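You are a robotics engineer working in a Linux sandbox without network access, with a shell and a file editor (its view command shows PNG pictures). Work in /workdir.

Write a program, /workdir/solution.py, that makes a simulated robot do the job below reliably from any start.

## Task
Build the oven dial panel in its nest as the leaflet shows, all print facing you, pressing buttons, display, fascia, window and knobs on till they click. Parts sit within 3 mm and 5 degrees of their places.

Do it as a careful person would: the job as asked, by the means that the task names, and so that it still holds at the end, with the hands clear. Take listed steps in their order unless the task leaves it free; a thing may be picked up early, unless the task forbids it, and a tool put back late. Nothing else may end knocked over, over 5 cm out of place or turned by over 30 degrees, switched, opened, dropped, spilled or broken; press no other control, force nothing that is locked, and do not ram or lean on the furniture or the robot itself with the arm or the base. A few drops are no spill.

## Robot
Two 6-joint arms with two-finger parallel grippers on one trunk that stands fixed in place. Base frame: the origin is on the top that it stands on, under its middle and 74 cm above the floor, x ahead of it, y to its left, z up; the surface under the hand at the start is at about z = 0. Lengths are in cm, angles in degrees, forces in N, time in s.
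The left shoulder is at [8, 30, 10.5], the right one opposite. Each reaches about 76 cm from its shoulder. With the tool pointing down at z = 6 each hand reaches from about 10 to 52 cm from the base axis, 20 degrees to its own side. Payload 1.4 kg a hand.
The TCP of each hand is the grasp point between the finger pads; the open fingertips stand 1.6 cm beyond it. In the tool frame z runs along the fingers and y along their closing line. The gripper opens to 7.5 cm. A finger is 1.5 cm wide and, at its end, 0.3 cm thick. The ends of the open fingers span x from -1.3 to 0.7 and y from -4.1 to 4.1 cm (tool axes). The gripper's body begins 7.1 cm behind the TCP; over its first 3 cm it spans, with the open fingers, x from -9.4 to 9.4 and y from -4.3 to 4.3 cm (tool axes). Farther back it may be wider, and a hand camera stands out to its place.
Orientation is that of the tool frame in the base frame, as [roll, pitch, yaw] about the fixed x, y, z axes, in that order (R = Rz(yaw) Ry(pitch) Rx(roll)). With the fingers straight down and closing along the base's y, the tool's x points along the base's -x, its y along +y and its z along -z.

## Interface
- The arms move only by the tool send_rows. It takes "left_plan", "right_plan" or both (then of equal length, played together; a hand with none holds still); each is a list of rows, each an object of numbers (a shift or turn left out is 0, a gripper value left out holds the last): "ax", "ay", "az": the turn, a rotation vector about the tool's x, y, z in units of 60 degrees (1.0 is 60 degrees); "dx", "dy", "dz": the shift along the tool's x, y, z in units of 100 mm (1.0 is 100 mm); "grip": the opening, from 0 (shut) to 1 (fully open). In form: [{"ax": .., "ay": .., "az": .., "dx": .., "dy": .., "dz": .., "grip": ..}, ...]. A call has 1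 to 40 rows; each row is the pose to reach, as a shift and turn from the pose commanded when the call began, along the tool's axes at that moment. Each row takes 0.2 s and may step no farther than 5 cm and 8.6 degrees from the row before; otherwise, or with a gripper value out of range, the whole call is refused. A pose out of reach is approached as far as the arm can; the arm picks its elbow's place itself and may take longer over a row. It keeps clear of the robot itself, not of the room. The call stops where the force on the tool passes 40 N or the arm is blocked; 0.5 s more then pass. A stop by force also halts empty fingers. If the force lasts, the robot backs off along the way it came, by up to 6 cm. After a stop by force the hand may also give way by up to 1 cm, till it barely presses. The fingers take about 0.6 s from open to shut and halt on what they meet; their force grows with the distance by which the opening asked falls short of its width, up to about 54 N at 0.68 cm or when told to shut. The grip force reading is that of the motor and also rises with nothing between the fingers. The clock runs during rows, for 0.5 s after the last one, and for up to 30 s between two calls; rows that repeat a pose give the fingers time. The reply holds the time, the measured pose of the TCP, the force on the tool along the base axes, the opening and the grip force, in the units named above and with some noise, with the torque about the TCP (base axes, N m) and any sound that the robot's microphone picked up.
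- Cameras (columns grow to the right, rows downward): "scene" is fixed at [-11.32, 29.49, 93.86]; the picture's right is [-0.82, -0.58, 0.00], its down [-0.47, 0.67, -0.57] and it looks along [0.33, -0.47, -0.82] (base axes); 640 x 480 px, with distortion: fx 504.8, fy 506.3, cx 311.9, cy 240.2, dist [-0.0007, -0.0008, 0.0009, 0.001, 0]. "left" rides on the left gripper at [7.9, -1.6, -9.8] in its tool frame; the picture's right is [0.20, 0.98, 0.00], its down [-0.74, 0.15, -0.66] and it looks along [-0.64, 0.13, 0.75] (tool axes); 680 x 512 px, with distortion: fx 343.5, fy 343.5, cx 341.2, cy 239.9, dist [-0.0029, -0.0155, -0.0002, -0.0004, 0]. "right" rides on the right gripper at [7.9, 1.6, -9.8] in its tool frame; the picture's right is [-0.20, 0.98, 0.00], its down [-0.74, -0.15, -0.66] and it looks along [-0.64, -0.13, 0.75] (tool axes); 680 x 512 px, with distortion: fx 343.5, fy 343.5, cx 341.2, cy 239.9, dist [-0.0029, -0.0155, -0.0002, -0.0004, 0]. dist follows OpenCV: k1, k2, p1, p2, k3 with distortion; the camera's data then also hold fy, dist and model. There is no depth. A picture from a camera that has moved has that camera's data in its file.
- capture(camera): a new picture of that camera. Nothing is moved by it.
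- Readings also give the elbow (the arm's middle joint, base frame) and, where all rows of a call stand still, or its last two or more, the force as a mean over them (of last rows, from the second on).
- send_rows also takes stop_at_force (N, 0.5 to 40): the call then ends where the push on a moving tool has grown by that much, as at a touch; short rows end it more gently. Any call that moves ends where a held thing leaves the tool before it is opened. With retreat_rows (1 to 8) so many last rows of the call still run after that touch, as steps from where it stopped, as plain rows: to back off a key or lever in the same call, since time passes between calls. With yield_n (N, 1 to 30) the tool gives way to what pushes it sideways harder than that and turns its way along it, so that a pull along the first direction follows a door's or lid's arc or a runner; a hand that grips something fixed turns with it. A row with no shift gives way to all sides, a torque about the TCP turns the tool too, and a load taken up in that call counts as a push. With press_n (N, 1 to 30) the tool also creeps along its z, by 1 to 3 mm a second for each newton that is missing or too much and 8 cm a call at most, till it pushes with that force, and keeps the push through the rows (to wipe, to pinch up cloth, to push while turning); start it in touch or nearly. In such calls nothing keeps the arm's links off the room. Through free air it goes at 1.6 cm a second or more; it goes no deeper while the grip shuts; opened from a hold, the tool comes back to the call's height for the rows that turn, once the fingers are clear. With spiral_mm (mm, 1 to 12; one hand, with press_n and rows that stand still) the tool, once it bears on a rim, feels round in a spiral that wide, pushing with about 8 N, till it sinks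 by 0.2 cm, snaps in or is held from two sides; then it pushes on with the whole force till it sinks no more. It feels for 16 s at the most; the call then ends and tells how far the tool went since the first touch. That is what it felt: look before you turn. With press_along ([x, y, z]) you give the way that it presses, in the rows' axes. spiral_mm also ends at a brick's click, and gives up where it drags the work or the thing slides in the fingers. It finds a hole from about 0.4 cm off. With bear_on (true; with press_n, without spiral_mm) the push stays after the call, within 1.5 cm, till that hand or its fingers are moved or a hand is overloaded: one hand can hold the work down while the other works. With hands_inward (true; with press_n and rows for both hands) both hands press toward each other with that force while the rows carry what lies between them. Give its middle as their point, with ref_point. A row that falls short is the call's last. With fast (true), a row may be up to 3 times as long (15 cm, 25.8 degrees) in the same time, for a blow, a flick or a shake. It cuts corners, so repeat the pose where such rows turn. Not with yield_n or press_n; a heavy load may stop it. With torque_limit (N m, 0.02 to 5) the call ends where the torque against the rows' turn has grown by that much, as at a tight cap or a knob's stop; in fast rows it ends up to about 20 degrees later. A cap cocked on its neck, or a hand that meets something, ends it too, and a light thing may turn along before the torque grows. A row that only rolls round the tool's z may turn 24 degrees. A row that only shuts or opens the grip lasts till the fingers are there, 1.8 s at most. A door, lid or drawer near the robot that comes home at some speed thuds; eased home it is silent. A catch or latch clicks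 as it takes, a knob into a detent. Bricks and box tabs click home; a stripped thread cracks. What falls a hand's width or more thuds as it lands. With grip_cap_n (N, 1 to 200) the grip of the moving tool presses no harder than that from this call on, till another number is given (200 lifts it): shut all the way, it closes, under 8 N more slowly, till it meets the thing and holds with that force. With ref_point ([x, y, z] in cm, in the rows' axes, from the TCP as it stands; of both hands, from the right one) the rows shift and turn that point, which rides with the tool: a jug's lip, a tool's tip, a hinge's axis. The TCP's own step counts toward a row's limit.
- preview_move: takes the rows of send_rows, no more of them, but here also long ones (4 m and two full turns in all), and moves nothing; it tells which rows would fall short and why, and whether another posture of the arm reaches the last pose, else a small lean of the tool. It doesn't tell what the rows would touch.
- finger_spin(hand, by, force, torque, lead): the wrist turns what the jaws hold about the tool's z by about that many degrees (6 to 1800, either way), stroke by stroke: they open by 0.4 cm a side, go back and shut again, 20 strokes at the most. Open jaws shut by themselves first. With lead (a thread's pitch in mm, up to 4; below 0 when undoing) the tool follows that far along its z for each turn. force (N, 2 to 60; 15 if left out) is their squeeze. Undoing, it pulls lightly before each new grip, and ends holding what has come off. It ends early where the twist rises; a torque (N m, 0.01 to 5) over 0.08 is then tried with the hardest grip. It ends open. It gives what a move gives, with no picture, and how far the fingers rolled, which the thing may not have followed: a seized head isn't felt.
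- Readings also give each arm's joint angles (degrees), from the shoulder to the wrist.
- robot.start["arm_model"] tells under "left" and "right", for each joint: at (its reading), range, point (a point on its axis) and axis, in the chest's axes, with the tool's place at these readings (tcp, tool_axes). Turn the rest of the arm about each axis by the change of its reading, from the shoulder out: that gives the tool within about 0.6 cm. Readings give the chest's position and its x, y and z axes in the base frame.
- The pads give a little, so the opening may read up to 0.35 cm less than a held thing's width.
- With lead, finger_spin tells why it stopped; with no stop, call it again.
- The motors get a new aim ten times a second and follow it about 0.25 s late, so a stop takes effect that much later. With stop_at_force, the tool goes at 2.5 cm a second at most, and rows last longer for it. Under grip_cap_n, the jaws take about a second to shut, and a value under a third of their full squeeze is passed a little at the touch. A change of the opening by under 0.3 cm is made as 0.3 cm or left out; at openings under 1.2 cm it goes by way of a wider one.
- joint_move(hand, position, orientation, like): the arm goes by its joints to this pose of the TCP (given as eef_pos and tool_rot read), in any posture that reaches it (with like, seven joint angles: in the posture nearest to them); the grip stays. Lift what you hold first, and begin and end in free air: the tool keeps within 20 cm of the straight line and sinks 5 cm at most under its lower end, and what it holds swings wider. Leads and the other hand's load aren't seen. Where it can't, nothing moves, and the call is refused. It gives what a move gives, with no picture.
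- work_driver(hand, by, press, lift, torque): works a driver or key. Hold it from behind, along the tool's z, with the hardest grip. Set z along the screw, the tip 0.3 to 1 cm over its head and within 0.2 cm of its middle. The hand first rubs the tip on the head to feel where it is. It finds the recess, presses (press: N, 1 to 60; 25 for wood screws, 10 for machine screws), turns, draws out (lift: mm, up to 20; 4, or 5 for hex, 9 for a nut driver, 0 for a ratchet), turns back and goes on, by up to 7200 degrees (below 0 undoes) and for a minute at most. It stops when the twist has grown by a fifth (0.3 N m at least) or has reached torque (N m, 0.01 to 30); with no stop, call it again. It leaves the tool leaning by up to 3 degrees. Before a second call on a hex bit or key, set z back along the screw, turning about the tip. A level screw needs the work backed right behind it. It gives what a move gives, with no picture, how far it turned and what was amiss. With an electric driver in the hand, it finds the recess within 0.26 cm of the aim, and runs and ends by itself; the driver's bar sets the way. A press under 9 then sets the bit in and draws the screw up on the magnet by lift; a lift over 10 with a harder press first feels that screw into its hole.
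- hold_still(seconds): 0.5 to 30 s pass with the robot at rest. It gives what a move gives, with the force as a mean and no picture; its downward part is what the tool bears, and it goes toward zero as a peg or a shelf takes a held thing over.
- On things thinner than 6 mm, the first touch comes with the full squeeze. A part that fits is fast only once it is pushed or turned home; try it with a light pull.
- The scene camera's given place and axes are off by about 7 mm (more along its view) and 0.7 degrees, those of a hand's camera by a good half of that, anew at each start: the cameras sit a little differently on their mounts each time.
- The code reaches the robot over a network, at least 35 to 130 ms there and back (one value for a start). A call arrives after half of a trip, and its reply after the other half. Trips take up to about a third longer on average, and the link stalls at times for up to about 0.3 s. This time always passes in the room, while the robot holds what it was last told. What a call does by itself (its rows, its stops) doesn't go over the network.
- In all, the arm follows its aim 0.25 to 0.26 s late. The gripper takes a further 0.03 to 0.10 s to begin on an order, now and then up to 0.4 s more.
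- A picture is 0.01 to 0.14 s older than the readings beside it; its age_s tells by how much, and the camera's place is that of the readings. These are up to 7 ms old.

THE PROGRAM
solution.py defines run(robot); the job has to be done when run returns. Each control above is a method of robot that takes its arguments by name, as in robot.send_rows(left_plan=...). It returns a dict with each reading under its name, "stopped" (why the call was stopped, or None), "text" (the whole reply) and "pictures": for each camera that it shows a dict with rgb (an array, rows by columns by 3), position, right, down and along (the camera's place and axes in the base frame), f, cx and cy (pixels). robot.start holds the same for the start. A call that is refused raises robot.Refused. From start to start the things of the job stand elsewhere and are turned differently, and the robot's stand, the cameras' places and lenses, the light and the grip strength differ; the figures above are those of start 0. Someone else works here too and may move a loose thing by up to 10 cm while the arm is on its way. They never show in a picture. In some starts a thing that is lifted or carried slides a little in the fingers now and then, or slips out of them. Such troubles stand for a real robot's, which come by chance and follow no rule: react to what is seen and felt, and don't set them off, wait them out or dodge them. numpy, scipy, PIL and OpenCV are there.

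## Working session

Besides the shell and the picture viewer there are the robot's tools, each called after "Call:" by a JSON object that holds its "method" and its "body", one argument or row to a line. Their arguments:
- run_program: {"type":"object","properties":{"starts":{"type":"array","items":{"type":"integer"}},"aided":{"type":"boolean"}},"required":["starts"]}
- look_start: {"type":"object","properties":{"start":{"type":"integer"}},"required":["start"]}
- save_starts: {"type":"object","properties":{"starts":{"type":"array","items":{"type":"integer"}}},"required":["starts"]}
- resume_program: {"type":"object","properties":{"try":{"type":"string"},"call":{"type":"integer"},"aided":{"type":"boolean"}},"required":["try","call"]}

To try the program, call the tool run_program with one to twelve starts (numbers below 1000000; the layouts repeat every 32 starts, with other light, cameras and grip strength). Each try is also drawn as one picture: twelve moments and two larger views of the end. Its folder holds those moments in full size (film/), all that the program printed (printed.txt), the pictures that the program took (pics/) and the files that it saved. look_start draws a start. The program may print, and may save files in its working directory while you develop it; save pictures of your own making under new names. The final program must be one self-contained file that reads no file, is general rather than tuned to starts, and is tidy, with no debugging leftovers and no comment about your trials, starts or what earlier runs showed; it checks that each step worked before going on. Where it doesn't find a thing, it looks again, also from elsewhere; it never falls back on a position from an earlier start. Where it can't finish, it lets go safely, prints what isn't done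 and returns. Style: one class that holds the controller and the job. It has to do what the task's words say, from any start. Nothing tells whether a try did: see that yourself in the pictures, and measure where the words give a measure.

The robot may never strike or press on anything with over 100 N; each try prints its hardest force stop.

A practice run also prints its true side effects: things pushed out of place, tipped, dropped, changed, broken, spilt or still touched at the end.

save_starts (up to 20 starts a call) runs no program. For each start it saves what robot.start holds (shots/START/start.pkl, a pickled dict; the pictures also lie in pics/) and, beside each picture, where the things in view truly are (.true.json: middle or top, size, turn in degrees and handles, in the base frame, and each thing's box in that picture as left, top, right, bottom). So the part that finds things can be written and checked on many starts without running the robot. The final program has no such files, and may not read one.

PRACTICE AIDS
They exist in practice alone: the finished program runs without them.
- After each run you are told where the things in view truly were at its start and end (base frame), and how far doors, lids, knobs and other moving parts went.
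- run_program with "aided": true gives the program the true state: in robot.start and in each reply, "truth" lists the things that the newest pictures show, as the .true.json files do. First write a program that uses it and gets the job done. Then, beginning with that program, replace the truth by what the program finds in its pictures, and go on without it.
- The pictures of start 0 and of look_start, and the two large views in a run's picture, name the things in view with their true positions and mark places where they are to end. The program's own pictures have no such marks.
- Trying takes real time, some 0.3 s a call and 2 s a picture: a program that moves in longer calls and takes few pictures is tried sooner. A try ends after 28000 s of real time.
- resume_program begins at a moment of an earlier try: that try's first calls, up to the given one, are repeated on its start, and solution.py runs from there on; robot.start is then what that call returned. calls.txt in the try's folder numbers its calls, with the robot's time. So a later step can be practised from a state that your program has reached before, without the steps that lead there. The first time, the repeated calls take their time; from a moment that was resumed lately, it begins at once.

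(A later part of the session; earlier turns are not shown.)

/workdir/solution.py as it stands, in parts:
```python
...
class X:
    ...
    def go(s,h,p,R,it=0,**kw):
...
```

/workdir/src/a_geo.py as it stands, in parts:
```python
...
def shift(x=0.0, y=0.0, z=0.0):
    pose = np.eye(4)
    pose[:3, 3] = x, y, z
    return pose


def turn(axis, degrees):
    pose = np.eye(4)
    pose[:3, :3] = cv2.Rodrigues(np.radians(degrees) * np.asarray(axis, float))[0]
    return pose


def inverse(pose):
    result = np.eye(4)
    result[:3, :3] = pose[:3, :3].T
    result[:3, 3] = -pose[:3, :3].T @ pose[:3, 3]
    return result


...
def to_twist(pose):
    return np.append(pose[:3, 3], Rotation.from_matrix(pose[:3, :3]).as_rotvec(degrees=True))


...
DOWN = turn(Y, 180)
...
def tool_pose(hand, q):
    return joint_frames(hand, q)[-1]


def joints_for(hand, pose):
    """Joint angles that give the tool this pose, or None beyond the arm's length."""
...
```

```bash
cd /workdir; cat dev/core.py dev/pm.py dev/data.py dev/xlib.py dev/t_ortho.py dev/ml.py
```

```text
import pickle,glob,sys,time
for _f in sorted(glob.glob('/workdir/src/[a-d]_*.py')): exec(compile(open(_f).read(),_f,'exec'))
np.set_printoptions(precision=2,suppress=True,linewidth=170)
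def cam(p):
    T=np.eye(4); T[:3,:3]=Rotation.from_matrix(np.array([p['right'],p['down'],p['along']]).T).as_matrix(); T[:3,3]=p['position']; return T
def tool(r,h):
    T=np.eye(4); T[:3,:3]=Rotation.from_euler('xyz',r[h+'_tool_rot'],degrees=True).as_matrix(); T[:3,3]=r[h+'_eef_pos']; return T
def draw(view,items,sc=2,crop=True,pad=25):
    im=np.clip(view.rgb,0,255).astype('u1')[:,:,::-1].copy(); im[view.free==0]=im[view.free==0]//2+[0,0,30]
    im=cv2.resize(im,None,fx=sc,fy=sc,interpolation=cv2.INTER_CUBIC); al=[]
    for shape,pose in items:
        seen=visible_edges(shape,inverse(pose)[:3,3]); f=find_edges(view,seen,pose,3,view.free) if len(seen.index) else None
        if f is None: continue
        g,w=match(view,f,pose,1.6); al.append(f.pixels)
        for p,ww in zip(f.pixels,w): cv2.circle(im,tuple(np.int32(((p+.5)*sc-.5)*16)),14,(0,255,0) if ww>.4 else (0,0,255),-1,cv2.LINE_AA,4)
    if crop and al:
        a=np.vstack(al); x0,y0=np.maximum((a.min(0)-pad)*sc,0).astype(int); x1,y1=((a.max(0)+pad)*sc).astype(int); im=im[y0:y1,x0:x1]
    return im[::-1,::-1].copy()
def sheet(ims,path='/workdir/view/a.png',W=1800):
    rows=[];cur=[]
    for im in ims:
        if cur and sum(i.shape[1] for i in cur)+im.shape[1]>W: rows.append(cur);cur=[]
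        cur.append(im)
    rows.append(cur); out=[]
    for r in rows:
        H=max(i.shape[0] for i in r); out.append(np.hstack([np.pad(i,((0,H-i.shape[0]),(0,2),(0,0))) for i in r]))
    W=max(o.shape[1] for o in out); cv2.imwrite(path,np.vstack([np.pad(o,((0,2),(0,W-o.shape[1]),(0,0))) for o in out]))
def bundle(make,d,free,obs,its=4,sig=.3,reach=(5,3)):
    """obs: list of Record(view,pose,guess,doubt,arg); refines d[free] and the poses"""
    d=dict(d); d0=dict(d)
    for it in range(its):
        A=np.eye(len(free))/sig**2; b=np.array([(d0[k]-d[k])/sig**2 for k in free]); cache={}
        for o in obs:
            arg=getattr(o,'arg',())
            if arg not in cache:
                s=make(d,*arg); cache[arg]=s,[(make({**d,k:d[k]+1e-4},*arg).edges[:,:3]-s.edges[:,:3])/1e-4 for k in free]
            s,D=cache[arg]; v=o.view
            if '_f' in d: v.fx=v.fy=343.5*(1+d['_f']*.1); v.cx=341.2+d['_cx']*30; v.cy=239.9+d['_cy']*30; v.dist=np.array([-.0029+d['_k1']*.1,-.0155+d['_k2']*.1,-.0002,-.0004,0])
            r=fit(o.view,s,o.guess,o.doubt,reach,start=o.pose); o.r=r
            if r.count<15: continue
            o.pose=r.pose
            g,w=match(o.view,r.found,r.pose,2.5 if it<its/2 else 1.0); J=slopes(o.view,r.found,r.pose); idx=r.seen.index[r.found.usable]
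            P=np.column_stack([np.sum(J[:,:3]*e[idx],1) for e in D]); pr=np.linalg.inv(o.doubt)
            if '_f' in free:
                q=(r.found.pixels-[v.cx,v.cy]); n=r.found.normals; r2=(q**2).sum(1)/v.fx**2; qn=(q*n).sum(1)
                for k,c in (('_f',qn*.1),('_cx',n[:,0]*30),('_cy',n[:,1]*30),('_k1',qn*r2*.1),('_k2',qn*r2*r2*.1)):
                    if k in free: P[:,free.index(k)]=c
            Hpp=J.T*w@J+pr; Hpd=J.T*w@P; bp=J.T*w@g-pr@to_twist(inverse(o.guess)@o.pose)
            A+=P.T*w@P-Hpd.T@np.linalg.solve(Hpp,Hpd); b+=P.T*w@g-Hpd.T@np.linalg.solve(Hpp,bp)
        x=np.linalg.solve(A,b)
        for k,v in zip(free,x): d[k]+=v
    sd=np.sqrt(np.diag(np.linalg.inv(A)))
    print('dict('+','.join(f'{k}={d[k]:.3f}' for k in d)+')'); print('sd>.02:',{k:round(float(s),2) for k,s in zip(free,sd) if s>.02})
    sh=np.array([o.r.share for o in obs]); print('share',sh.mean().round(3),sh if len(sh)<25 else np.sort(sh)[:10])
    return d

LENS=dict(_f=0,_cx=0,_cy=0,_k1=0,_k2=0)
def gbundle(make,d,free,groups,its=6,sig=.3):
    """groups: Record(pose,guess,doubt,items=[(view,arg)]) sharing one pose"""
    d=dict(d); d0=dict(d)
    for it in range(its):
        A=np.eye(len(free))/sig**2; b=np.array([(d0[k]-d[k])/sig**2 for k in free]); cache={}
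        for o in groups:
            pr=np.linalg.inv(o.doubt); Hpp=pr.copy(); Hpd=np.zeros((6,len(free))); bp=-pr@to_twist(inverse(o.guess)@o.pose); sh=[]
            for v,arg in o.items:
                if arg not in cache:
                    s=make(d,*arg); cache[arg]=s,[(make({**d,k:d[k]+1e-4},*arg).edges[:,:3]-s.edges[:,:3])/1e-4 for k in free]
                s,D=cache[arg]; seen=visible_edges(s,inverse(o.pose)[:3,3]); f=find_edges(v,seen,o.pose,8 if it<its/2 else 4,v.free)
                if f is None: continue
                g,w=match(v,f,o.pose,4 if it<its/3 else 2 if it<2*its/3 else 1); J=slopes(v,f,o.pose); idx=seen.index[f.usable]
                P=np.column_stack([np.sum(J[:,:3]*e[idx],1) for e in D]); sh.append(w.mean())
                Hpp+=J.T*w@J; Hpd+=J.T*w@P; bp+=J.T*w@g; A+=P.T*w@P; b+=P.T*w@g
            A-=Hpd.T@np.linalg.solve(Hpp,Hpd); b-=Hpd.T@np.linalg.solve(Hpp,bp); o.lin=Hpp,Hpd,bp; o.share=np.mean(sh)
        x=np.linalg.solve(A,b)
        for k,v in zip(free,x): d[k]+=v
        for o in groups: Hpp,Hpd,bp=o.lin; o.pose=o.pose@to_pose(np.linalg.solve(Hpp,bp-Hpd@x))
    print('dict('+','.join(f'{k}={d[k]:.3f}' for k in d)+')'); print('share',np.mean([o.share for o in groups]))
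    return d
LABELS=[RED,(195,115,35),(200,180,45),WHITE,(45,85,165),(45,140,70)]
def nest(d):
    s=[block(rectangle(0,0,d['L'],d['W']),-d['t'],0,LIGHT,None,TABLE),mark(rectangle(0,d['ly'],d['lL'],d['lW']),0,ANY,ANY)]
    def guide(x,y,l,w): return [block(rectangle(x,y,l,w),0,d['h'],ANY,None,ANY,show='sides foot'),block(rectangle(x,y,l,w),d['h'],d['h2'],ANY,None,ANY,upper=rectangle(x,y,l-2*d['c'],w-2*d['c']),show='top sides foot')]
    for sx in (1,-1):
        s+=guide(sx*d['ex'],0,d['eL'],d['eW'])
        for sy in (1,-1):
            s+=guide(sx*d['gx'],sy*d['gy'],d['gL'],d['gW'])
            s.append(mark(circle(sx*d['sx'],sy*d['sy'],d['sd'],12),d['sz'],ANY,ANY))
    s.append(block(circle(d['px'],d['py'],d['pd'],12),0,d['ph'],RED,None,LIGHT,show='sides foot'))
    return joined(s)
NEST=dict(L=29.6,W=9.4,t=0.4,ly=-4.06,lL=9,lW=1.26,ex=13.6,eL=1.2,eW=3.6,h=0.35,h2=.6,c=.25,gx=10.75,gy=3.53,gL=2.4,gW=1.2,sx=13.9,sy=3.78,sd=0.85,sz=0.1,px=-6,py=0.8,pd=0.78,ph=0.5)
def board(d):
    s=[block(rectangle(0,0,d['L'],d['W']),-.16,0,GREEN,None,ANY)]
    for sx in (1,-1):
        for sy in (1,-1):
            s+=[mark(circle(sx*d['hx'],sy*d['hy'],d['hD'],12),0,GOLD,GREEN),mark(circle(sx*d['hx'],sy*d['hy'],d['hd'],8),0,BLACK,GOLD)]
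        x=sx*d['kx']
        s.append(block(rectangle(x,d['ky'],d['kL'],d['kW']),0,d['kh'],LIGHT,None,GREEN,show='top'))
        s.append(block(circle(x,d['ky'],d['bd'],12),d['kh'],d['bh'],ANY,None,ANY,show='sides'))
        s.append(block(circle(x,d['ky'],d['sd'],12),d['bh'],d['sh'],ANY,None,ANY,show='sides'))
    for k,c in zip((-3,-2,-1,1,2,3),LABELS):
        x=np.sign(k)*(d['x0']+(abs(k)-1)*d['dx'])
        s+=[mark(rectangle(x,d['ly'],d['lL'],d['lW']),0,c,GREEN),block(rectangle(x,d['sy'],d['sL'],d['sW']),0,d['swh'],BLACK,None,GREEN)]
    s.append(block(rectangle(d['ox'],d['oy'],d['oL'],d['oW']),0,d['oh'],BLACK,None,GREEN))
    return joined(s)
BOARD=dict(L=24.8,W=4.6,hx=10,hy=1.4,hD=.85,hd=.45,kx=10.9,ky=0,kL=1.3,kW=1.4,kh=.8,bd=.75,bh=1.8,sd=.6,sh=2.6,x0=4.1,dx=1.8,ly=-1.15,lL=1.22,lW=.47,sy=0,sL=1.2,sW=1.2,swh=.4,ox=0,oy=.4,oL=3.8,oW=.9,oh=.58)
def plate(d):
    s=[block(rectangle(0,0,d['L'],d['W']),0,d['h'],GREY,None,ANY)]; s[0].solids=[]
    for sg in (1,-1):
        s.append(block(rectangle(0,sg*d['ty'],d['tL'],d['tt']),d['h'],d['th'],ANY,None,ANY,show='top'))
        s.append(block(rectangle(sg*d['tx'],0,d['tt'],d['tW']),d['h'],d['th'],ANY,None,ANY,show='top'))
        for sy in (1,-1): s.append(block(circle(sg*d['px'],sy*d['py'],d['pd'],8),d['f']+.3,d['ph'],ANY,None,ANY,show='sides'))
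    s+=[mark(circle(d['rx'],d['ry'],d['rD'],24),d['f'],RED,GREY),mark(circle(d['rx'],d['ry'],d['rd'],12),d['f'],GREY,RED)]
    return joined(s)
PLATE=dict(L=26,W=5.8,h=.8,ty=2.55,tx=12.65,tL=24,tW=4,tt=.2,th=1.15,px=10.,py=1.4,pd=.38,ph=2.3,f=.3,rx=-6,ry=.8,rD=1.8,rd=.95)
def fascia(d):
    s=[block(rectangle(0,0,d['L'],d['W']),0,d['h'],BLACK,None,ANY)]; z=d['h']
    for sg in (1,-1):
        s.append(mark(circle(sg*d['kx'],d['ky'],d['kd'],12),z,ANY,ANY))
        for k in range(3): s.append(mark(circle(sg*(d['x0']+k*d['dx']),d['by'],d['bd'],20),z,ANY,ANY))
    s.append(mark(rectangle(0,d['wy'],d['wL'],d['wW']),z,ANY,ANY))
    s.append(mark(rectangle(0,d['ly'],d['lL'],d['lW']),z,WHITE,BLACK))
    return joined(s)
FASCIA=dict(L=26,W=5.8,h=3.3,kx=10.8,ky=0,kd=1.0,x0=4.1,dx=1.8,by=0,bd=1.55,wy=0,wL=5.2,wW=2.4,ly=2.1,lL=17,lW=.12)
from core import *
exec(open('pm.py').read())
MOUNT={('006_start3','left'):[.04,.15,-.13,.07,.37,-.07],('006_start3','right'):[.16,-.11,-.04,-.11,.19,-.37],('006_start8','left'):[-.04,-.18,.2,0,-.28,.28],('006_start8','right'):[-.19,.22,.09,-.12,.31,0],('005_start0','left'):[.2,-.04,.54,.31,.24,.5],('005_start0','right'):[.08,.15,-.36,.19,.06,.15]}
LOG={r:pickle.load(open(f'/workdir/runs/{r}/log.pkl','rb')) for r in ['005_start0','006_start3','006_start8']}
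def mk(run,i):
    tag,h,p,r,_=LOG[run][i]; v=make_view(p,np.ones(3)); m=inverse(tool(r,h))@cam(p)@to_pose(MOUNT[run,h])
    cover_gripper(v,h,m,r[h+'_gripper_width']); return v,tool(r,h)@m
def coarse(v,s,g,D,rng=1.6,st=.8):
    best=None
    for dx,dy in product(np.arange(-rng,rng+.1,st),repeat=2):
        f=fit(v,s,g,D,(16,8,4),start=g@shift(dx,dy))
        if best is None or f.count>best.count: best=f
    return best
def collect(s,lst,D=spread(1.5,1.5,.7,2.5,2.5,3),least=.55):
    obs=[]
    for run,idx,W in lst:
        for i in idx:
            v,C=mk(run,i); g=inverse(C)@W; f=coarse(v,s,g,D)
            if f.share>least: obs.append(Record(view=v,guess=g,doubt=D,pose=f.pose,C=C,i=i,run=run,W=W))
            else: print('skip',run,i,round(f.share,2))
    return obs
import numpy as np, cv2, pickle, time
from scipy.spatial.transform import Rotation as Rot
DOWN=np.diag([-1.,1.,-1.])
def Rz(a): return Rot.from_euler('z',a,degrees=True).as_matrix()
def Ry(a): return Rot.from_euler('y',a,degrees=True).as_matrix()
def Rx(a): return Rot.from_euler('x',a,degrees=True).as_matrix()
BASE={'left':np.array([6,30,10.5]),'right':np.array([6,-30,10.5])}
LO=np.array([-140,-88,2,-88,-88,-118.]);HI=np.array([140,118,175,88,88,118.])
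L1,L2,B2=26.4,np.hypot(24.5,6),np.degrees(np.arctan2(6,24.5))
def fk(h,q):
    R=Rz(q[0]); p=BASE[h]+R@[2,0,0]
    R=R@Ry(q[1]); p=p+R@[0,0,L1]
    R=R@Ry(q[2]-90); p=p+R@[24.5,0,6]
    R=R@Ry(q[3]-90); p=p+R@[0,0,-7.4]
    R=R@Rx(q[4])@Rz(q[5])@DOWN
    return p+R@[4.4,0,16.63],R
def ik(h,p,R):
    W=np.asarray(p)-R@[4.4,0,16.63]-BASE[h]
    a=np.degrees(np.arctan2(W[1],W[0])); M=Rz(-a)@R@DOWN
    s,b,c=Rot.from_matrix(M).as_euler('YXZ',degrees=True)
    J=Rz(-a)@W-[2,0,0]+Ry(s)@[0,0,7.4]
    d=np.hypot(J[0],J[2]); ca=(d*d-L1*L1-L2*L2)/(2*L1*L2)
    if abs(ca)>1: return None
    e=np.degrees(np.arccos(ca))
    q2=np.degrees(np.arctan2(J[0],J[2])-np.arctan2(L2*np.sin(np.radians(e)),L1+L2*ca))
    q3=e+B2
    return np.array([a,q2,q3,s+180-q2-q3,b,c])
def margin(q): return -99 if q is None else min((q-LO).min(),(HI-q).min())
class X:
    def __init__(s,robot):
        s.r=robot; s.last=robot.start; s.n=0; s.log=[]
    def pose(s,h):
        return np.array(s.last[h+'_eef_pos'],float),Rot.from_euler('xyz',s.last[h+'_tool_rot'],degrees=True).as_matrix()
    def send(s,h,poses,grip=None,quiet=False,**kw):
        p0,R0=s.pose(h); rows=[]
        for p,R in poses:
            a=np.degrees(Rot.from_matrix(R0.T@R).as_rotvec())/60; e=R0.T@(p-p0)/10
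            row=dict(ax=float(a[0]),ay=float(a[1]),az=float(a[2]),dx=float(e[0]),dy=float(e[1]),dz=float(e[2]))
            if grip is not None: row['grip']=grip
            rows.append(row)
        t=time.time()
        s.last=s.r.send_rows(**{h+'_plan':rows},**kw)
        ex=[l for l in s.last['text'].split('\n') if not l.startswith(('left_','right_','chest','clock','right joints','left joints'))]
        if not quiet: print('move',len(rows),round(time.time()-t,2),s.last['stopped'],s.last[h+'_eef_pos'],s.last[h+'_tool_rot'],s.last[h+'_wrist_force'],s.last[h+'_gripper_width'],s.last[h+'_grip_force'],ex)
        return s.last
    def line(s,h,p,R=None,step=4.5,n=1,**kw):
        p0,R0=s.pose(h); p=np.array(p,float)
        if R is None: R=R0
        rv=Rot.from_matrix(R0.T@R).as_rotvec()
        n=int(max(n,np.ceil(np.linalg.norm(p-p0)/step),np.ceil(np.degrees(np.linalg.norm(rv))/8)))
        return s.send(h,[(p0+(p-p0)*i/n,R0@Rot.from_rotvec(rv*i/n).as_matrix()) for i in range(1,n+1)],**kw)
    def rel(s,h,d,**kw): return s.line(h,s.pose(h)[0]+d,**kw)
    def grip(s,h,g,**kw): return s.send(h,[s.pose(h)],grip=g,**kw)
    def go(s,h,p,R,it=0,**kw):
        q1=ik(h,p,R)
        if margin(q1)<1: print('UNREACHABLE',p,q1); return False
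        q0=ik(h,*s.pose(h))
        for n in range(1,80):
            P=[fk(h,q0+(q1-q0)*i/n) for i in range(n+1)]
            if all(np.linalg.norm(a[0]-b[0])<4.6 and np.degrees(Rot.from_matrix(a[1].T@b[1]).magnitude())<8 for a,b in zip(P,P[1:])): break
        P=P[1:]
        while P:
            s.send(h,P[:38],**kw); P=P[38:]
        for k in range(it): s.line(h,p,R)
        return True
    def cap(s,c,tag=''):
        r=s.r.capture(camera=c)
        s.log.append((tag,c,r['pictures'][c],{k:v for k,v in s.last.items() if k not in('pictures','truth','text')},r.get('truth'))); print('cap',tag,len(s.log)-1)
        return r['pictures'][c]
    def save(s): pickle.dump(s.log,open('log.pkl','wb'))
    def view(s,h,tgt,yaw,tilt,z,tag,side=0,back=3.0,roll=0):
        """put the target `back` cm on the camera's side of the TCP"""
        R=Rz(yaw)@Ry(tilt)@Rx(roll)@DOWN
        cam=np.array([7.9,1.6 if h=='right' else -1.6,-9.8]); ray=R@(np.array([back,side,0])-cam)
        c=np.array(tgt,float)-ray*((z+(R@cam)[2]-tgt[2])/-ray[2])
        if s.go(h,c-R@cam,R): return s.cap(h,tag)
from data import *
def ortho(v,T,z,x0,x1,y0,y1,s=60,ax=None):
    x,y=np.meshgrid(np.arange(x0,x1,1/s),np.arange(y1,y0,-1/s)); P=np.stack([x,y,x*0+z] if ax is None else [x,x*0+z,y],-1)
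    im=np.clip(sample(v.rgb,project(v,apply(T,P)),cv2.INTER_CUBIC),0,255).astype('u1')[:,:,::-1].copy()
    for k in range(int(np.ceil(x0)),int(x1)+1):
        u=int((k-x0)*s); cv2.putText(im,str(k),(u-6,10),0,.35,(0,255,255))
        for j in range(int(np.ceil(y0)),int(y1)+1): cv2.circle(im,(u,int((y1-j)*s)),1,(255,0,255),-1)
    return im
if __name__=='__main__':
  obs=collect(board(BOARD),[('006_start3',range(46,58),shift(27.2,36.6,1.56)@turn(Z,-119))]); ims=[]
  for o in obs:
    e=inverse(o.pose)[:3,3]
    if abs(e[1])>5:
        sg=np.sign(e[0]) or 1; ims.append(ortho(o.view,o.pose,0,*sorted([sg*6.5,sg*12.8]),-.5,3.6,60,1))
  ims=ims[:5]
  obs=collect(plate(PLATE),[('006_start3',range(36,46),shift(27.7,60.1,0)@turn(Z,93)),('006_start8',range(36,48),shift(15.6,56.1,0)@turn(Z,132))],least=.4)
  d=bundle(plate,PLATE,[k for k in PLATE if k not in('L','ph')],obs,12)
  ims+=[draw(o.view,[(plate(d),o.pose)],1.6,pad=8) for o in obs[1::8]]
  obs=collect(fascia(FASCIA),[('005_start0',range(8,16),shift(40.1,-50,0)@turn(Z,96)),('006_start3',range(58,63),shift(40.6,-1.6,0)@turn(Z,-82)),('006_start8',range(60,69),shift(40.4,-10,0)@turn(Z,-93))],least=.4)
  d=bundle(fascia,FASCIA,[k for k in FASCIA if k not in('L',)],obs,12)
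  ims+=[ortho(o.view,o.pose,d['h'],-13.5,13.5,-3.2,3.2,36) for o in obs[-8:-6]]
  sheet(ims,W=2000)
import sys,cv2,numpy as np,pickle
# ml.py log out cols scale idx[:x0,y0,x1,y1]...   (pictures are shown turned upright)
L=pickle.load(open(sys.argv[1],'rb')); out,cols,sc=sys.argv[2],int(sys.argv[3]),float(sys.argv[4])
ims=[]
for a in sys.argv[5:]:
    i=int(a.split(':')[0]); im=L[i][2]['rgb'][::-1,::-1,::-1].copy()
    if ':' in a:
        x0,y0,x1,y1=map(int,a.split(':')[1].split(',')); im=im[y0:y1,x0:x1]
    im=cv2.resize(im,None,fx=sc,fy=sc,interpolation=cv2.INTER_CUBIC if sc>1 else cv2.INTER_AREA)
    cv2.putText(im,f'{i} {L[i][0]}',(4,16),0,0.55,(0,255,255),1); ims.append(im)
H=max(i.shape[0] for i in ims);W=max(i.shape[1] for i in ims)
ims=[np.pad(i,((0,H-i.shape[0]),(0,W-i.shape[1]),(0,0))) for i in ims]
while len(ims)%cols: ims.append(np.zeros_like(ims[0]))
cv2.imwrite(out,np.vstack([np.hstack(ims[i:i+cols]) for i in range(0,len(ims),cols)]))
```

View /workdir/start0/pics/000_scene.png

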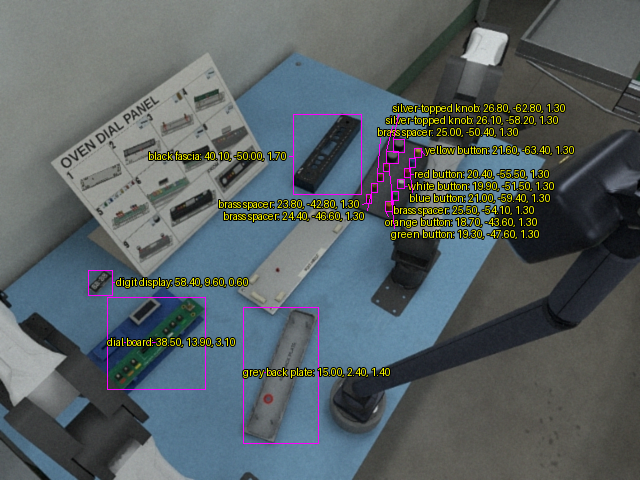

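```bash
cd /workdir; python dev/ml.py runs/006_start3/log.pkl view/a.png 3 0.9 14 38 48 60 65 73 75 79 81; python - <<'E'
import json
for s in (0,3):
    j=json.load(open(f'/workdir/shots/{s}/pics/000_scene.true.json'))
    print(j if isinstance(j,list) else j)
E
```

```text
{'time_s': 0.0, 'things': [{'name': 'grey back plate', 'centre': [15.0, 2.4, 1.4], 'size': [26.0, 5.8, 2.8], 'yaw': -73.0, 'tilt': 0, 'foot_top_z': [0.0, 2.8], 'box': [243, 307, 318, 443]}, {'name': 'dial board', 'centre': [38.5, 13.9, 3.1], 'size': [24.8, 4.6, 3.3], 'yaw': -93.0, 'tilt': 0, 'foot_top_z': [1.4, 4.7], 'box': [107, 297, 205, 389]}, {'name': 'brass spacer', 'centre': [23.8, -42.8, 1.3], 'size': [1.2, 1.2, 1.8], 'yaw': -82.0, 'tilt': 0, 'foot_top_z': [0.4, 2.2], 'box': [366, 194, 371, 203]}, {'name': 'brass spacer', 'centre': [24.4, -46.6, 1.3], 'size': [1.2, 1.2, 1.8], 'yaw': -82.0, 'tilt': 0, 'foot_top_z': [0.4, 2.2], 'box': [371, 183, 377, 192]}, {'name': 'brass spacer', 'centre': [25.0, -50.4, 1.3], 'size': [1.2, 1.2, 1.8], 'yaw': -82.0, 'tilt': 0, 'foot_top_z': [0.4, 2.2], 'box': [377, 173, 383, 181]}, {'name': 'brass spacer', 'centre': [25.5, -54.1, 1.3], 'size': [1.2, 1.2, 1.8], 'yaw': -82.0, 'tilt': 0, 'foot_top_z': [0.4, 2.2], 'box': [383, 163, 389, 171]}, {'name': 'red button', 'centre': [20.4, -55.5, 1.3], 'size': [1.4, 1.4, 1.8], 'yaw': -82.0, 'tilt': 0, 'foot_top_z': [0.4, 2.2], 'box': [404, 168, 410, 177]}, {'name': 'orange button', 'centre': [18.7, -43.6, 1.3], 'size': [1.4, 1.4, 1.8], 'yaw': -82.0, 'tilt': 0, 'foot_top_z': [0.4, 2.2], 'box': [385, 201, 392, 211]}, {'name': 'yellow button', 'centre': [21.6, -63.4, 1.3], 'size': [1.4, 1.4, 1.8], 'yaw': -82.0, 'tilt': 0, 'foot_top_z': [0.4, 2.2], 'box': [414, 148, 421, 157]}, {'name': 'white button', 'centre': [19.9, -51.5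, 1.3], 'size': [1.4, 1.4, 1.8], 'yaw': -82.0, 'tilt': 0, 'foot_top_z': [0.4, 2.2], 'box': [397, 179, 404, 188]}, {'name': 'blue button', 'centre': [21.0, -59.4, 1.3], 'size': [1.4, 1.4, 1.8], 'yaw': -82.0, 'tilt': 0, 'foot_top_z': [0.4, 2.2], 'box': [409, 158, 415, 167]}, {'name': 'green button', 'centre': [19.3, -47.6, 1.3], 'size': [1.4, 1.4, 1.8], 'yaw': -82.0, 'tilt': 0, 'foot_top_z': [0.4, 2.2], 'box': [391, 191, 398, 200]}, {'name': 'silver-topped knob', 'centre': [26.1, -58.2, 1.3], 'size': [2.8, 2.8, 1.8], 'yaw': -82.0, 'tilt': 0, 'foot_top_z': [0.4, 2.2], 'box': [386, 151, 398, 163]}, {'name': 'silver-topped knob', 'centre': [26.8, -62.8, 1.3], 'size': [2.8, 2.8, 1.8], 'yaw': -82.0, 'tilt': 0, 'foot_top_z': [0.4, 2.2], 'box': [393, 139, 404, 152]}, {'name': 'digit display', 'centre': [58.4, 9.6, 0.6], 'size': [5.0, 2.2, 1.4], 'yaw': -84.0, 'tilt': 20, 'foot_top_z': [-0.5, 1.6], 'box': [88, 270, 112, 295]}, {'name': 'black fascia', 'centre': [40.1, -50.0, 1.7], 'size': [26.0, 5.8, 3.3], 'yaw': 96.0, 'tilt': 0, 'foot_top_z': [0.0, 3.3], 'box': [293, 114, 361, 194]}]}
{'time_s': 0.0, 'things': [{'name': 'grey back plate', 'centre': [27.7, 60.1, 1.4], 'size': [26.0, 5.8, 2.8], 'yaw': 93.0, 'tilt': 0, 'foot_top_z': [0.0, 2.8], 'box': [122, 246, 205, 273]}, {'name': 'dial board', 'centre': [29.6, 36.0, 3.1], 'size': [24.8, 4.6, 3.3], 'yaw': -144.0, 'tilt': 0, 'foot_top_z': [1.5, 4.8], 'box': [201, 247, 252, 301]}, {'name': 'brass spacer', 'centre': [15.5, 11.4, 1.3], 'size': [1.2, 1.2, 1.8], 'yaw': -73.0, 'tilt': 0, 'foot_top_z': [0.4, 2.2], 'box': [246, 330, 254, 343]}, {'name': 'brass spacer', 'centre': [16.6, 7.7, 1.3], 'size': [1.2, 1.2, 1.8], 'yaw': -73.0, 'tilt': 0, 'foot_top_z': [0.4, 2.2], 'box': [266, 335, 273, 349]}, {'name': 'brass spacer', 'centre': [17.7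, 4.1, 1.3], 'size': [1.2, 1.2, 1.8], 'yaw': -73.0, 'tilt': 0, 'foot_top_z': [0.4, 2.2], 'box': [285, 340, 293, 354]}, {'name': 'brass spacer', 'centre': [18.8, 0.5, 1.3], 'size': [1.2, 1.2, 1.8], 'yaw': -73.0, 'tilt': 0, 'foot_top_z': [0.4, 2.2], 'box': [306, 345, 314, 359]}, {'name': 'red button', 'centre': [14.0, -1.6, 1.3], 'size': [1.4, 1.4, 1.8], 'yaw': -73.0, 'tilt': 0, 'foot_top_z': [0.4, 2.2], 'box': [293, 361, 302, 376]}, {'name': 'yellow button', 'centre': [16.3, -9.3, 1.3], 'size': [1.4, 1.4, 1.8], 'yaw': -73.0, 'tilt': 0, 'foot_top_z': [0.4, 2.2], 'box': [341, 374, 351, 390]}, {'name': 'white button', 'centre': [12.9, 2.2, 1.3], 'size': [1.4, 1.4, 1.8], 'yaw': -73.0, 'tilt': 0, 'foot_top_z': [0.4, 2.2], 'box': [270, 355, 279, 369]}, {'name': 'blue button', 'centre': [15.2, -5.5, 1.3], 'size': [1.4, 1.4, 1.8], 'yaw': -73.0, 'tilt': 0, 'foot_top_z': [0.4, 2.2], 'box': [316, 368, 326, 383]}, {'name': 'green button', 'centre': [11.7, 6.0, 1.3], 'size': [1.4, 1.4, 1.8], 'yaw': -73.0, 'tilt': 0, 'foot_top_z': [0.4, 2.2], 'box': [248, 349, 257, 364]}, {'name': 'silver-topped knob', 'centre': [20.0, -3.5, 1.3], 'size': [2.8, 2.8, 1.8], 'yaw': -73.0, 'tilt': 0, 'foot_top_z': [0.4, 2.2], 'box': [324, 349, 342, 368]}, {'name': 'silver-topped knob', 'centre': [21.4, -8.0, 1.3], 'size': [2.8, 2.8, 1.8], 'yaw': -73.0, 'tilt': 0, 'foot_top_z': [0.4, 2.2], 'box': [352, 356, 371, 375]}, {'name': 'digit display', 'centre': [9.8, 56.3, 0.6], 'size': [5.0, 2.2, 1.4], 'yaw': -37.0, 'tilt': 20, 'foot_top_z': [-0.5, 1.6], 'box': [84, 274, 111, 286]}, {'name': 'black fascia', 'centre': [40.6, -1.6, 1.7], 'size': [26.0, 5.8, 3.3], 'yaw': -82.0, 'tilt': 0, 'foot_top_z': [0.0, 3.3], 'box': [334, 283, 442, 337]}, {'name': 'display window', 'centre': [43.3, 50.0, 1.4], 'size': [5.8, 3.0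, 0.9], 'yaw': -90.0, 'tilt': 0, 'foot_top_z': [1.0, 1.9], 'box': [226, 243, 250, 253]}]}
```

View /workdir/view/a.png

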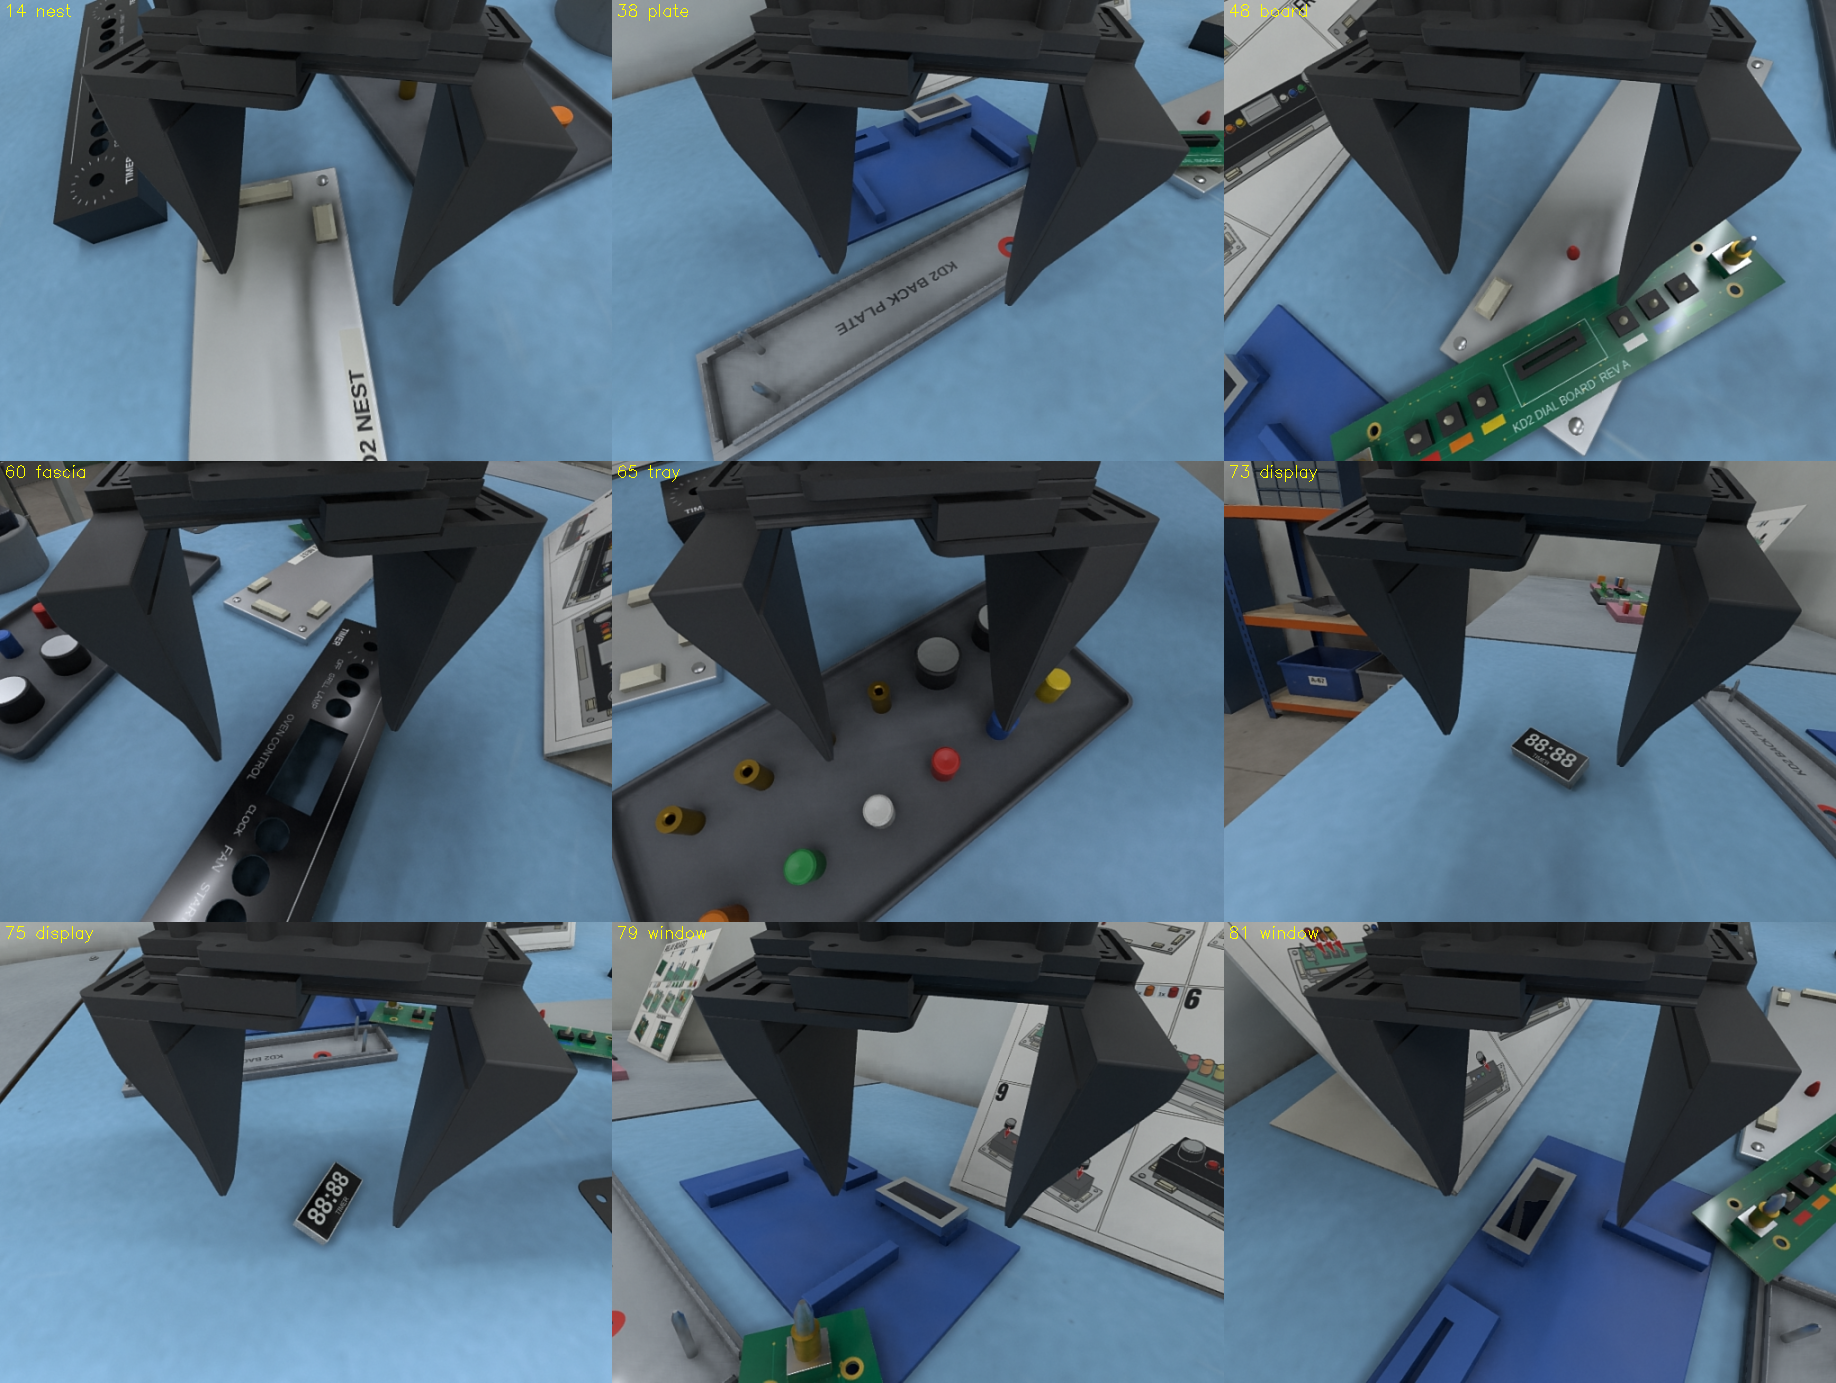

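```bash
cd /workdir; cat > dev/e4.py <<'E'
import pickle,time
def tool(r,h):
    T=np.eye(4); T[:3,:3]=Rotation.from_euler('xyz',r[h+'_tool_rot'],degrees=True).as_matrix(); T[:3,3]=r[h+'_eef_pos']; return T
def run(robot):
    h='right'; L=[]; st=Record(aim=tool(robot.start,h))
    def note(tag,r):
        L.append((tag,st.aim.copy(),{k:v for k,v in r.items() if k not in('pictures','truth')}))
    def send(tag,poses,**kw):
        rows=[]
        for P in poses:
            t=to_twist(inverse(st.aim)@P); rows.append(dict(zip(('dx','dy','dz','ax','ay','az'),map(float,t/[10,10,10,60,60,60]))))
        r=robot.send_rows(right_plan=rows,**kw); st.aim=poses[-1]; note(tag,r); return r
    def jm(P):
        t=time.time()
        r=robot.joint_move(hand=h,position=[float(v) for v in P[:3,3]],orientation=[float(v) for v in Rotation.from_matrix(P[:3,:3]).as_euler('xyz',degrees=True)])
        st.aim=P; note('jm',r); print(r['text'],time.time()-t)
    note('start',robot.start)
    print(robot.preview_move(right_plan=[dict(dz=0.0)])['text'])
    print(robot.preview_move(right_plan=[dict(dx=-8.0)])['text'])
    rng=np.random.default_rng(1)
    for P in (shift(28,-22,10)@turn(Z,90)@DOWN,shift(40,-32,10)@DOWN):
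        jm(P); q0=joints_for(h,P)
        note('hold',robot.hold_still(seconds=2))
        for k in list(range(1,7))+list(range(5,-7,-1))+list(range(-5,1)):
            send('stair',[tool_pose(h,q0+k*np.array([.2,.25,.3,.5,.5,.5]))])
        q=q0
        for k in range(30):
            q1=q0+rng.normal(size=6)*np.array([1,1,1,2,2,2])*(1 if k<15 else .5); n=(1,3,6)[k%3]
            n=max(n,int(np.abs(q1-q).max()/2.5)+1)
            send('rand%d'%n,[tool_pose(h,q+(q1-q)*i/n) for i in range(1,n+1)]); q=q1
            if k%5==0: note('hold',robot.hold_still(seconds=1.5))
        for k in range(6):
            amp=np.array([.8,1,1.2,2,2,2])*(-1)**k
            send('dither',[tool_pose(h,q0+amp*(-1)**(i//2)*(1-(i//2)/7)) for i in range(16)])
    pickle.dump(L,open('ctl.pkl','wb'))
E
cat src/a_geo.py dev/e4.py > solution.py
```

```text
(no output)
```

Call:
{"method": "run_program", "body": {
  "starts": [0,5],
  "aided": true
}}

```text
start 0: the program crashed; ended at 76 s after 65 calls; force stops 0; side effects: none; picture: runs/007_start0/film.png
truly, at the start (base frame, cm): grey back plate middle [15.0, 2.4, 1.4], turned -73.0 degrees; dial board middle [38.5, 13.9, 3.1], turned -93.0 degrees; brass spacer middle [23.8, -42.8, 1.3], turned -82.0 degrees; brass spacer middle [24.4, -46.6, 1.3], turned -82.0 degrees; brass spacer middle [25.0, -50.4, 1.3], turned -82.0 degrees; brass spacer middle [25.5, -54.1, 1.3], turned -82.0 degrees; red button middle [20.4, -55.5, 1.3], turned -82.0 degrees; orange button middle [18.7, -43.6, 1.3], turned -82.0 degrees; yellow button middle [21.6, -63.4, 1.3], turned -82.0 degrees; white button middle [19.9, -51.5, 1.3], turned -82.0 degrees; blue button middle [21.0, -59.4, 1.3], turned -82.0 degrees; green button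 middle [19.3, -47.6, 1.3], turned -82.0 degrees; silver-topped knob middle [26.1, -58.2, 1.3], turned -82.0 degrees; silver-topped knob middle [26.8, -62.8, 1.3], turned -82.0 degrees; digit display middle [58.4, 9.6, 0.6], turned -84.0 degrees; black fascia middle [40.1, -50.0, 1.7], turned 96.0 degrees
truly, at the end (base frame, cm): grey back plate middle [15.0, 2.4, 1.4], turned -73.0 degrees; dial board middle [38.5, 13.9, 3.1], turned -93.0 degrees; brass spacer middle [23.8, -42.8, 1.3], turned -82.0 degrees; brass spacer middle [24.4, -46.6, 1.3], turned -82.0 degrees; brass spacer middle [25.0, -50.4, 1.3], turned -82.0 degrees; brass spacer middle [25.5, -54.1, 1.3], turned -82.0 degrees; red button middle [20.4, -55.5, 1.3], turned -82.0 degrees; orange button middle [18.7, -43.6, 1.3], turned -82.0 degrees; white button middle [19.9, -51.5, 1.3], turned -82.0 degrees; blue button middle [21.0, -59.4, 1.3], turned -82.0 degrees; green button middle [19.3, -47.6, 1.3], turned -82.0 degrees; silver-topped knob middle [26.1, -58.2, 1.3], turned -82.0 degrees; digit display middle [58.4, 9.6, 0.6], turned -84.0 degrees; black fascia middle [40.1, -50.0, 1.7], turned 96.0 degrees; display window middle [45.1, 9.1, 1.4], turned -93.0 degrees; board rest middle [41.5, 13.8, 0.7], turned -93.0 degrees
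every row is in reach
right hand would fall short: row 1 (row 1: joint 4 at its end (1 is at the shoulder); short by 60.1 cm and 0.0 degrees; no clear posture reaches the last pose from here)
clock: 2.2
left_eef_pos: [39.67, 29.52, 12.16]
left_tool_rot: [-179.6, -0.5, 179.9]
left_wrist_force: [0.7, 0.0, -0.2]
left_moment: [-0.01, 0.01, 0.0]
left_gripper_width: 7.5
left_grip_force: 0.0
left_joint angles: [0.6, 24.8, 0.0, 75.1, 80.5, 89.6, 0.5]
left_elbow: [19.09, 29.88, 34.5]
right_eef_pos: [28.14, -21.83, 9.95]
right_tool_rot: [179.6, 0.6, -89.9]
right_wrist_force: [3.7, 1.6, 1.5]
right_moment: [0.03, 0.06, 0.04]
right_gripper_width: 7.5
right_grip_force: 0.0
right_joint angles: [29.1, -3.4, 0.0, 113.7, 69.9, 89.3, -61.0]
right_elbow: [6.4, -29.8, 36.92]
chest position: [-0.01, -0.01, 10.5]
chest axes: [[1.0, 0.0, 0.0], [0.0, 1.0, 0.0], [0.0, 0.0, 1.0]] 1.1903142929077148
Traceback (most recent call last):
  File "solution.py", line 147, in run
    send('dither',[tool_pose(h,q0+amp*(-1)**(i//2)*(1-(i//2)/7)) for i in range(16)])
    ~~~~^^^^^^^^^^^^^^^^^^^^^^^^^^^^^^^^^^^^^^^^^^^^^^^^^^^^^^^^^^^^^^^^^^^^^^^^^^^^^
  File "solution.py", line 125, in send
    r=robot.send_rows(right_plan=rows,**kw); st.aim=poses[-1]; note(tag,r); return r
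Refused: row 3 steps farther than a row can; nothing moved

start 5: the program crashed; ended at 76 s after 65 calls; force stops 0; side effects: none; picture: runs/007_start5/film.png
truly, at the start (base frame, cm): grey back plate middle [21.2, 12.9, 1.4], turned 63.0 degrees; dial board middle [46.9, 24.9, 1.9], turned -65.0 degrees; brass spacer middle [30.6, -41.4, 1.3], turned -89.0 degrees; brass spacer middle [30.7, -45.2, 1.3], turned -89.0 degrees; brass spacer middle [30.8, -49.0, 1.3], turned -89.0 degrees; brass spacer middle [30.9, -52.8, 1.3], turned -89.0 degrees; red button middle [25.7, -53.6, 1.3], turned -89.0 degrees; orange button middle [25.4, -41.6, 1.3], turned -89.0 degrees; yellow button middle [25.9, -61.6, 1.3], turned -89.0 degrees; white button middle [25.6, -49.6, 1.3], turned -89.0 degrees; blue button middle [25.8, -57.6, 1.3], turned -89.0 degrees; green button middle [25.5, -45.6, 1.3], turned -89.0 degrees; silver-topped knob middle [31.0, -56.9, 1.3], turned -89.0 degrees; silver-topped knob middle [31.1, -61.6, 1.3], turned -89.0 degrees; digit display middle [40.8, -19.5, 0.6], turned 69.0 degrees; black fascia middle [41.6, -47.3, 1.7], turned -87.0 degrees
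truly, at the end (base frame, cm): grey back plate middle [21.2, 12.9, 1.4], turned 63.0 degrees; dial board middle [46.9, 24.9, 1.9], turned -65.0 degrees; brass spacer middle [30.6, -41.4, 1.3], turned -89.0 degrees; brass spacer middle [30.7, -45.2, 1.3], turned -89.0 degrees; brass spacer middle [30.8, -49.0, 1.3], turned -89.0 degrees; brass spacer middle [30.9, -52.8, 1.3], turned -89.0 degrees; red button middle [25.7, -53.6, 1.3], turned -89.0 degrees; orange button middle [25.4, -41.6, 1.3], turned -89.0 degrees; yellow button middle [25.9, -61.6, 1.3], turned -89.0 degrees; white button middle [25.6, -49.6, 1.3], turned -89.0 degrees; blue button middle [25.8, -57.6, 1.3], turned -89.0 degrees; green button middle [25.5, -45.6, 1.3], turned -89.0 degrees; silver-topped knob middle [31.0, -56.9, 1.3], turned -89.0 degrees; silver-topped knob middle [31.1, -61.6, 1.3], turned -89.0 degrees; digit display middle [40.8, -19.5, 0.6], turned 69.0 degrees; black fascia middle [41.6, -47.3, 1.7], turned -87.0 degrees
every row is in reach
right hand would fall short: row 1 (row 1: joint 4 at its end (1 is at the shoulder); short by 58.9 cm and 0.0 degrees; no clear posture reaches the last pose from here)
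clock: 2.0
left_eef_pos: [39.65, 29.52, 11.43]
left_tool_rot: [-179.6, -0.4, 180.0]
left_wrist_force: [-0.1, 0.0, 0.4]
left_moment: [-0.01, -0.03, 0.0]
left_gripper_width: 7.5
left_grip_force: 0.1
left_joint angles: [0.5, 24.7, 0.0, 77.0, 78.8, 89.5, 0.5]
left_elbow: [19.02, 29.91, 34.51]
right_eef_pos: [28.16, -21.96, 10.0]
right_tool_rot: [179.6, 0.4, -91.0]
right_wrist_force: [1.9, 0.9, 0.7]
right_moment: [0.01, 0.0, -0.04]
right_gripper_width: 7.5
right_grip_force: 0.1
right_joint angles: [28.9, -3.3, 0.0, 113.5, 70.0, 89.4, -60.1]
right_elbow: [6.4, -29.79, 36.92]
chest position: [0.0, 0.0, 10.49]
chest axes: [[1.0, 0.0, 0.0], [0.0, 1.0, 0.0], [0.0, 0.0, 1.0]] 1.0873360633850098
Traceback (most recent call last):
  File "solution.py", line 147, in run
    send('dither',[tool_pose(h,q0+amp*(-1)**(i//2)*(1-(i//2)/7)) for i in range(16)])
    ~~~~^^^^^^^^^^^^^^^^^^^^^^^^^^^^^^^^^^^^^^^^^^^^^^^^^^^^^^^^^^^^^^^^^^^^^^^^^^^^^
  File "solution.py", line 125, in send
    r=robot.send_rows(right_plan=rows,**kw); st.aim=poses[-1]; note(tag,r); return r
Refused: row 3 steps farther than a row can; nothing moved
```

```bash
cd /workdir; python - <<'E'
s=open('dev/e4.py').read()
s=s.replace("amp=np.array([.8,1,1.2,2,2,2])*(-1)**k","amp=np.array([.6,.8,-1.0,1.5,1.5,1.5])*(-1)**k")
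s=s.replace("def run(robot):\n    h='right'; L=[];","L=[]\ndef run(robot):\n    try: go(robot)\n    finally: pickle.dump(L,open('ctl.pkl','wb'))\ndef go(robot):\n    h='right';")
s=s.replace("; print(r['text'],time.time()-t)","").replace("    print(robot.preview_move(right_plan=[dict(dz=0.0)])['text'])\n    print(robot.preview_move(right_plan=[dict(dx=-8.0)])['text'])\n","")
s=s.replace("n=max(n,int(np.abs(q1-q).max()/2.5)+1)","n=max(n,int(np.abs(q1-q).sum()/7)+1)")
open('dev/e4.py','w').write(s)
E
cat src/a_geo.py dev/e4.py > solution.py
```

```text
(no output)
```

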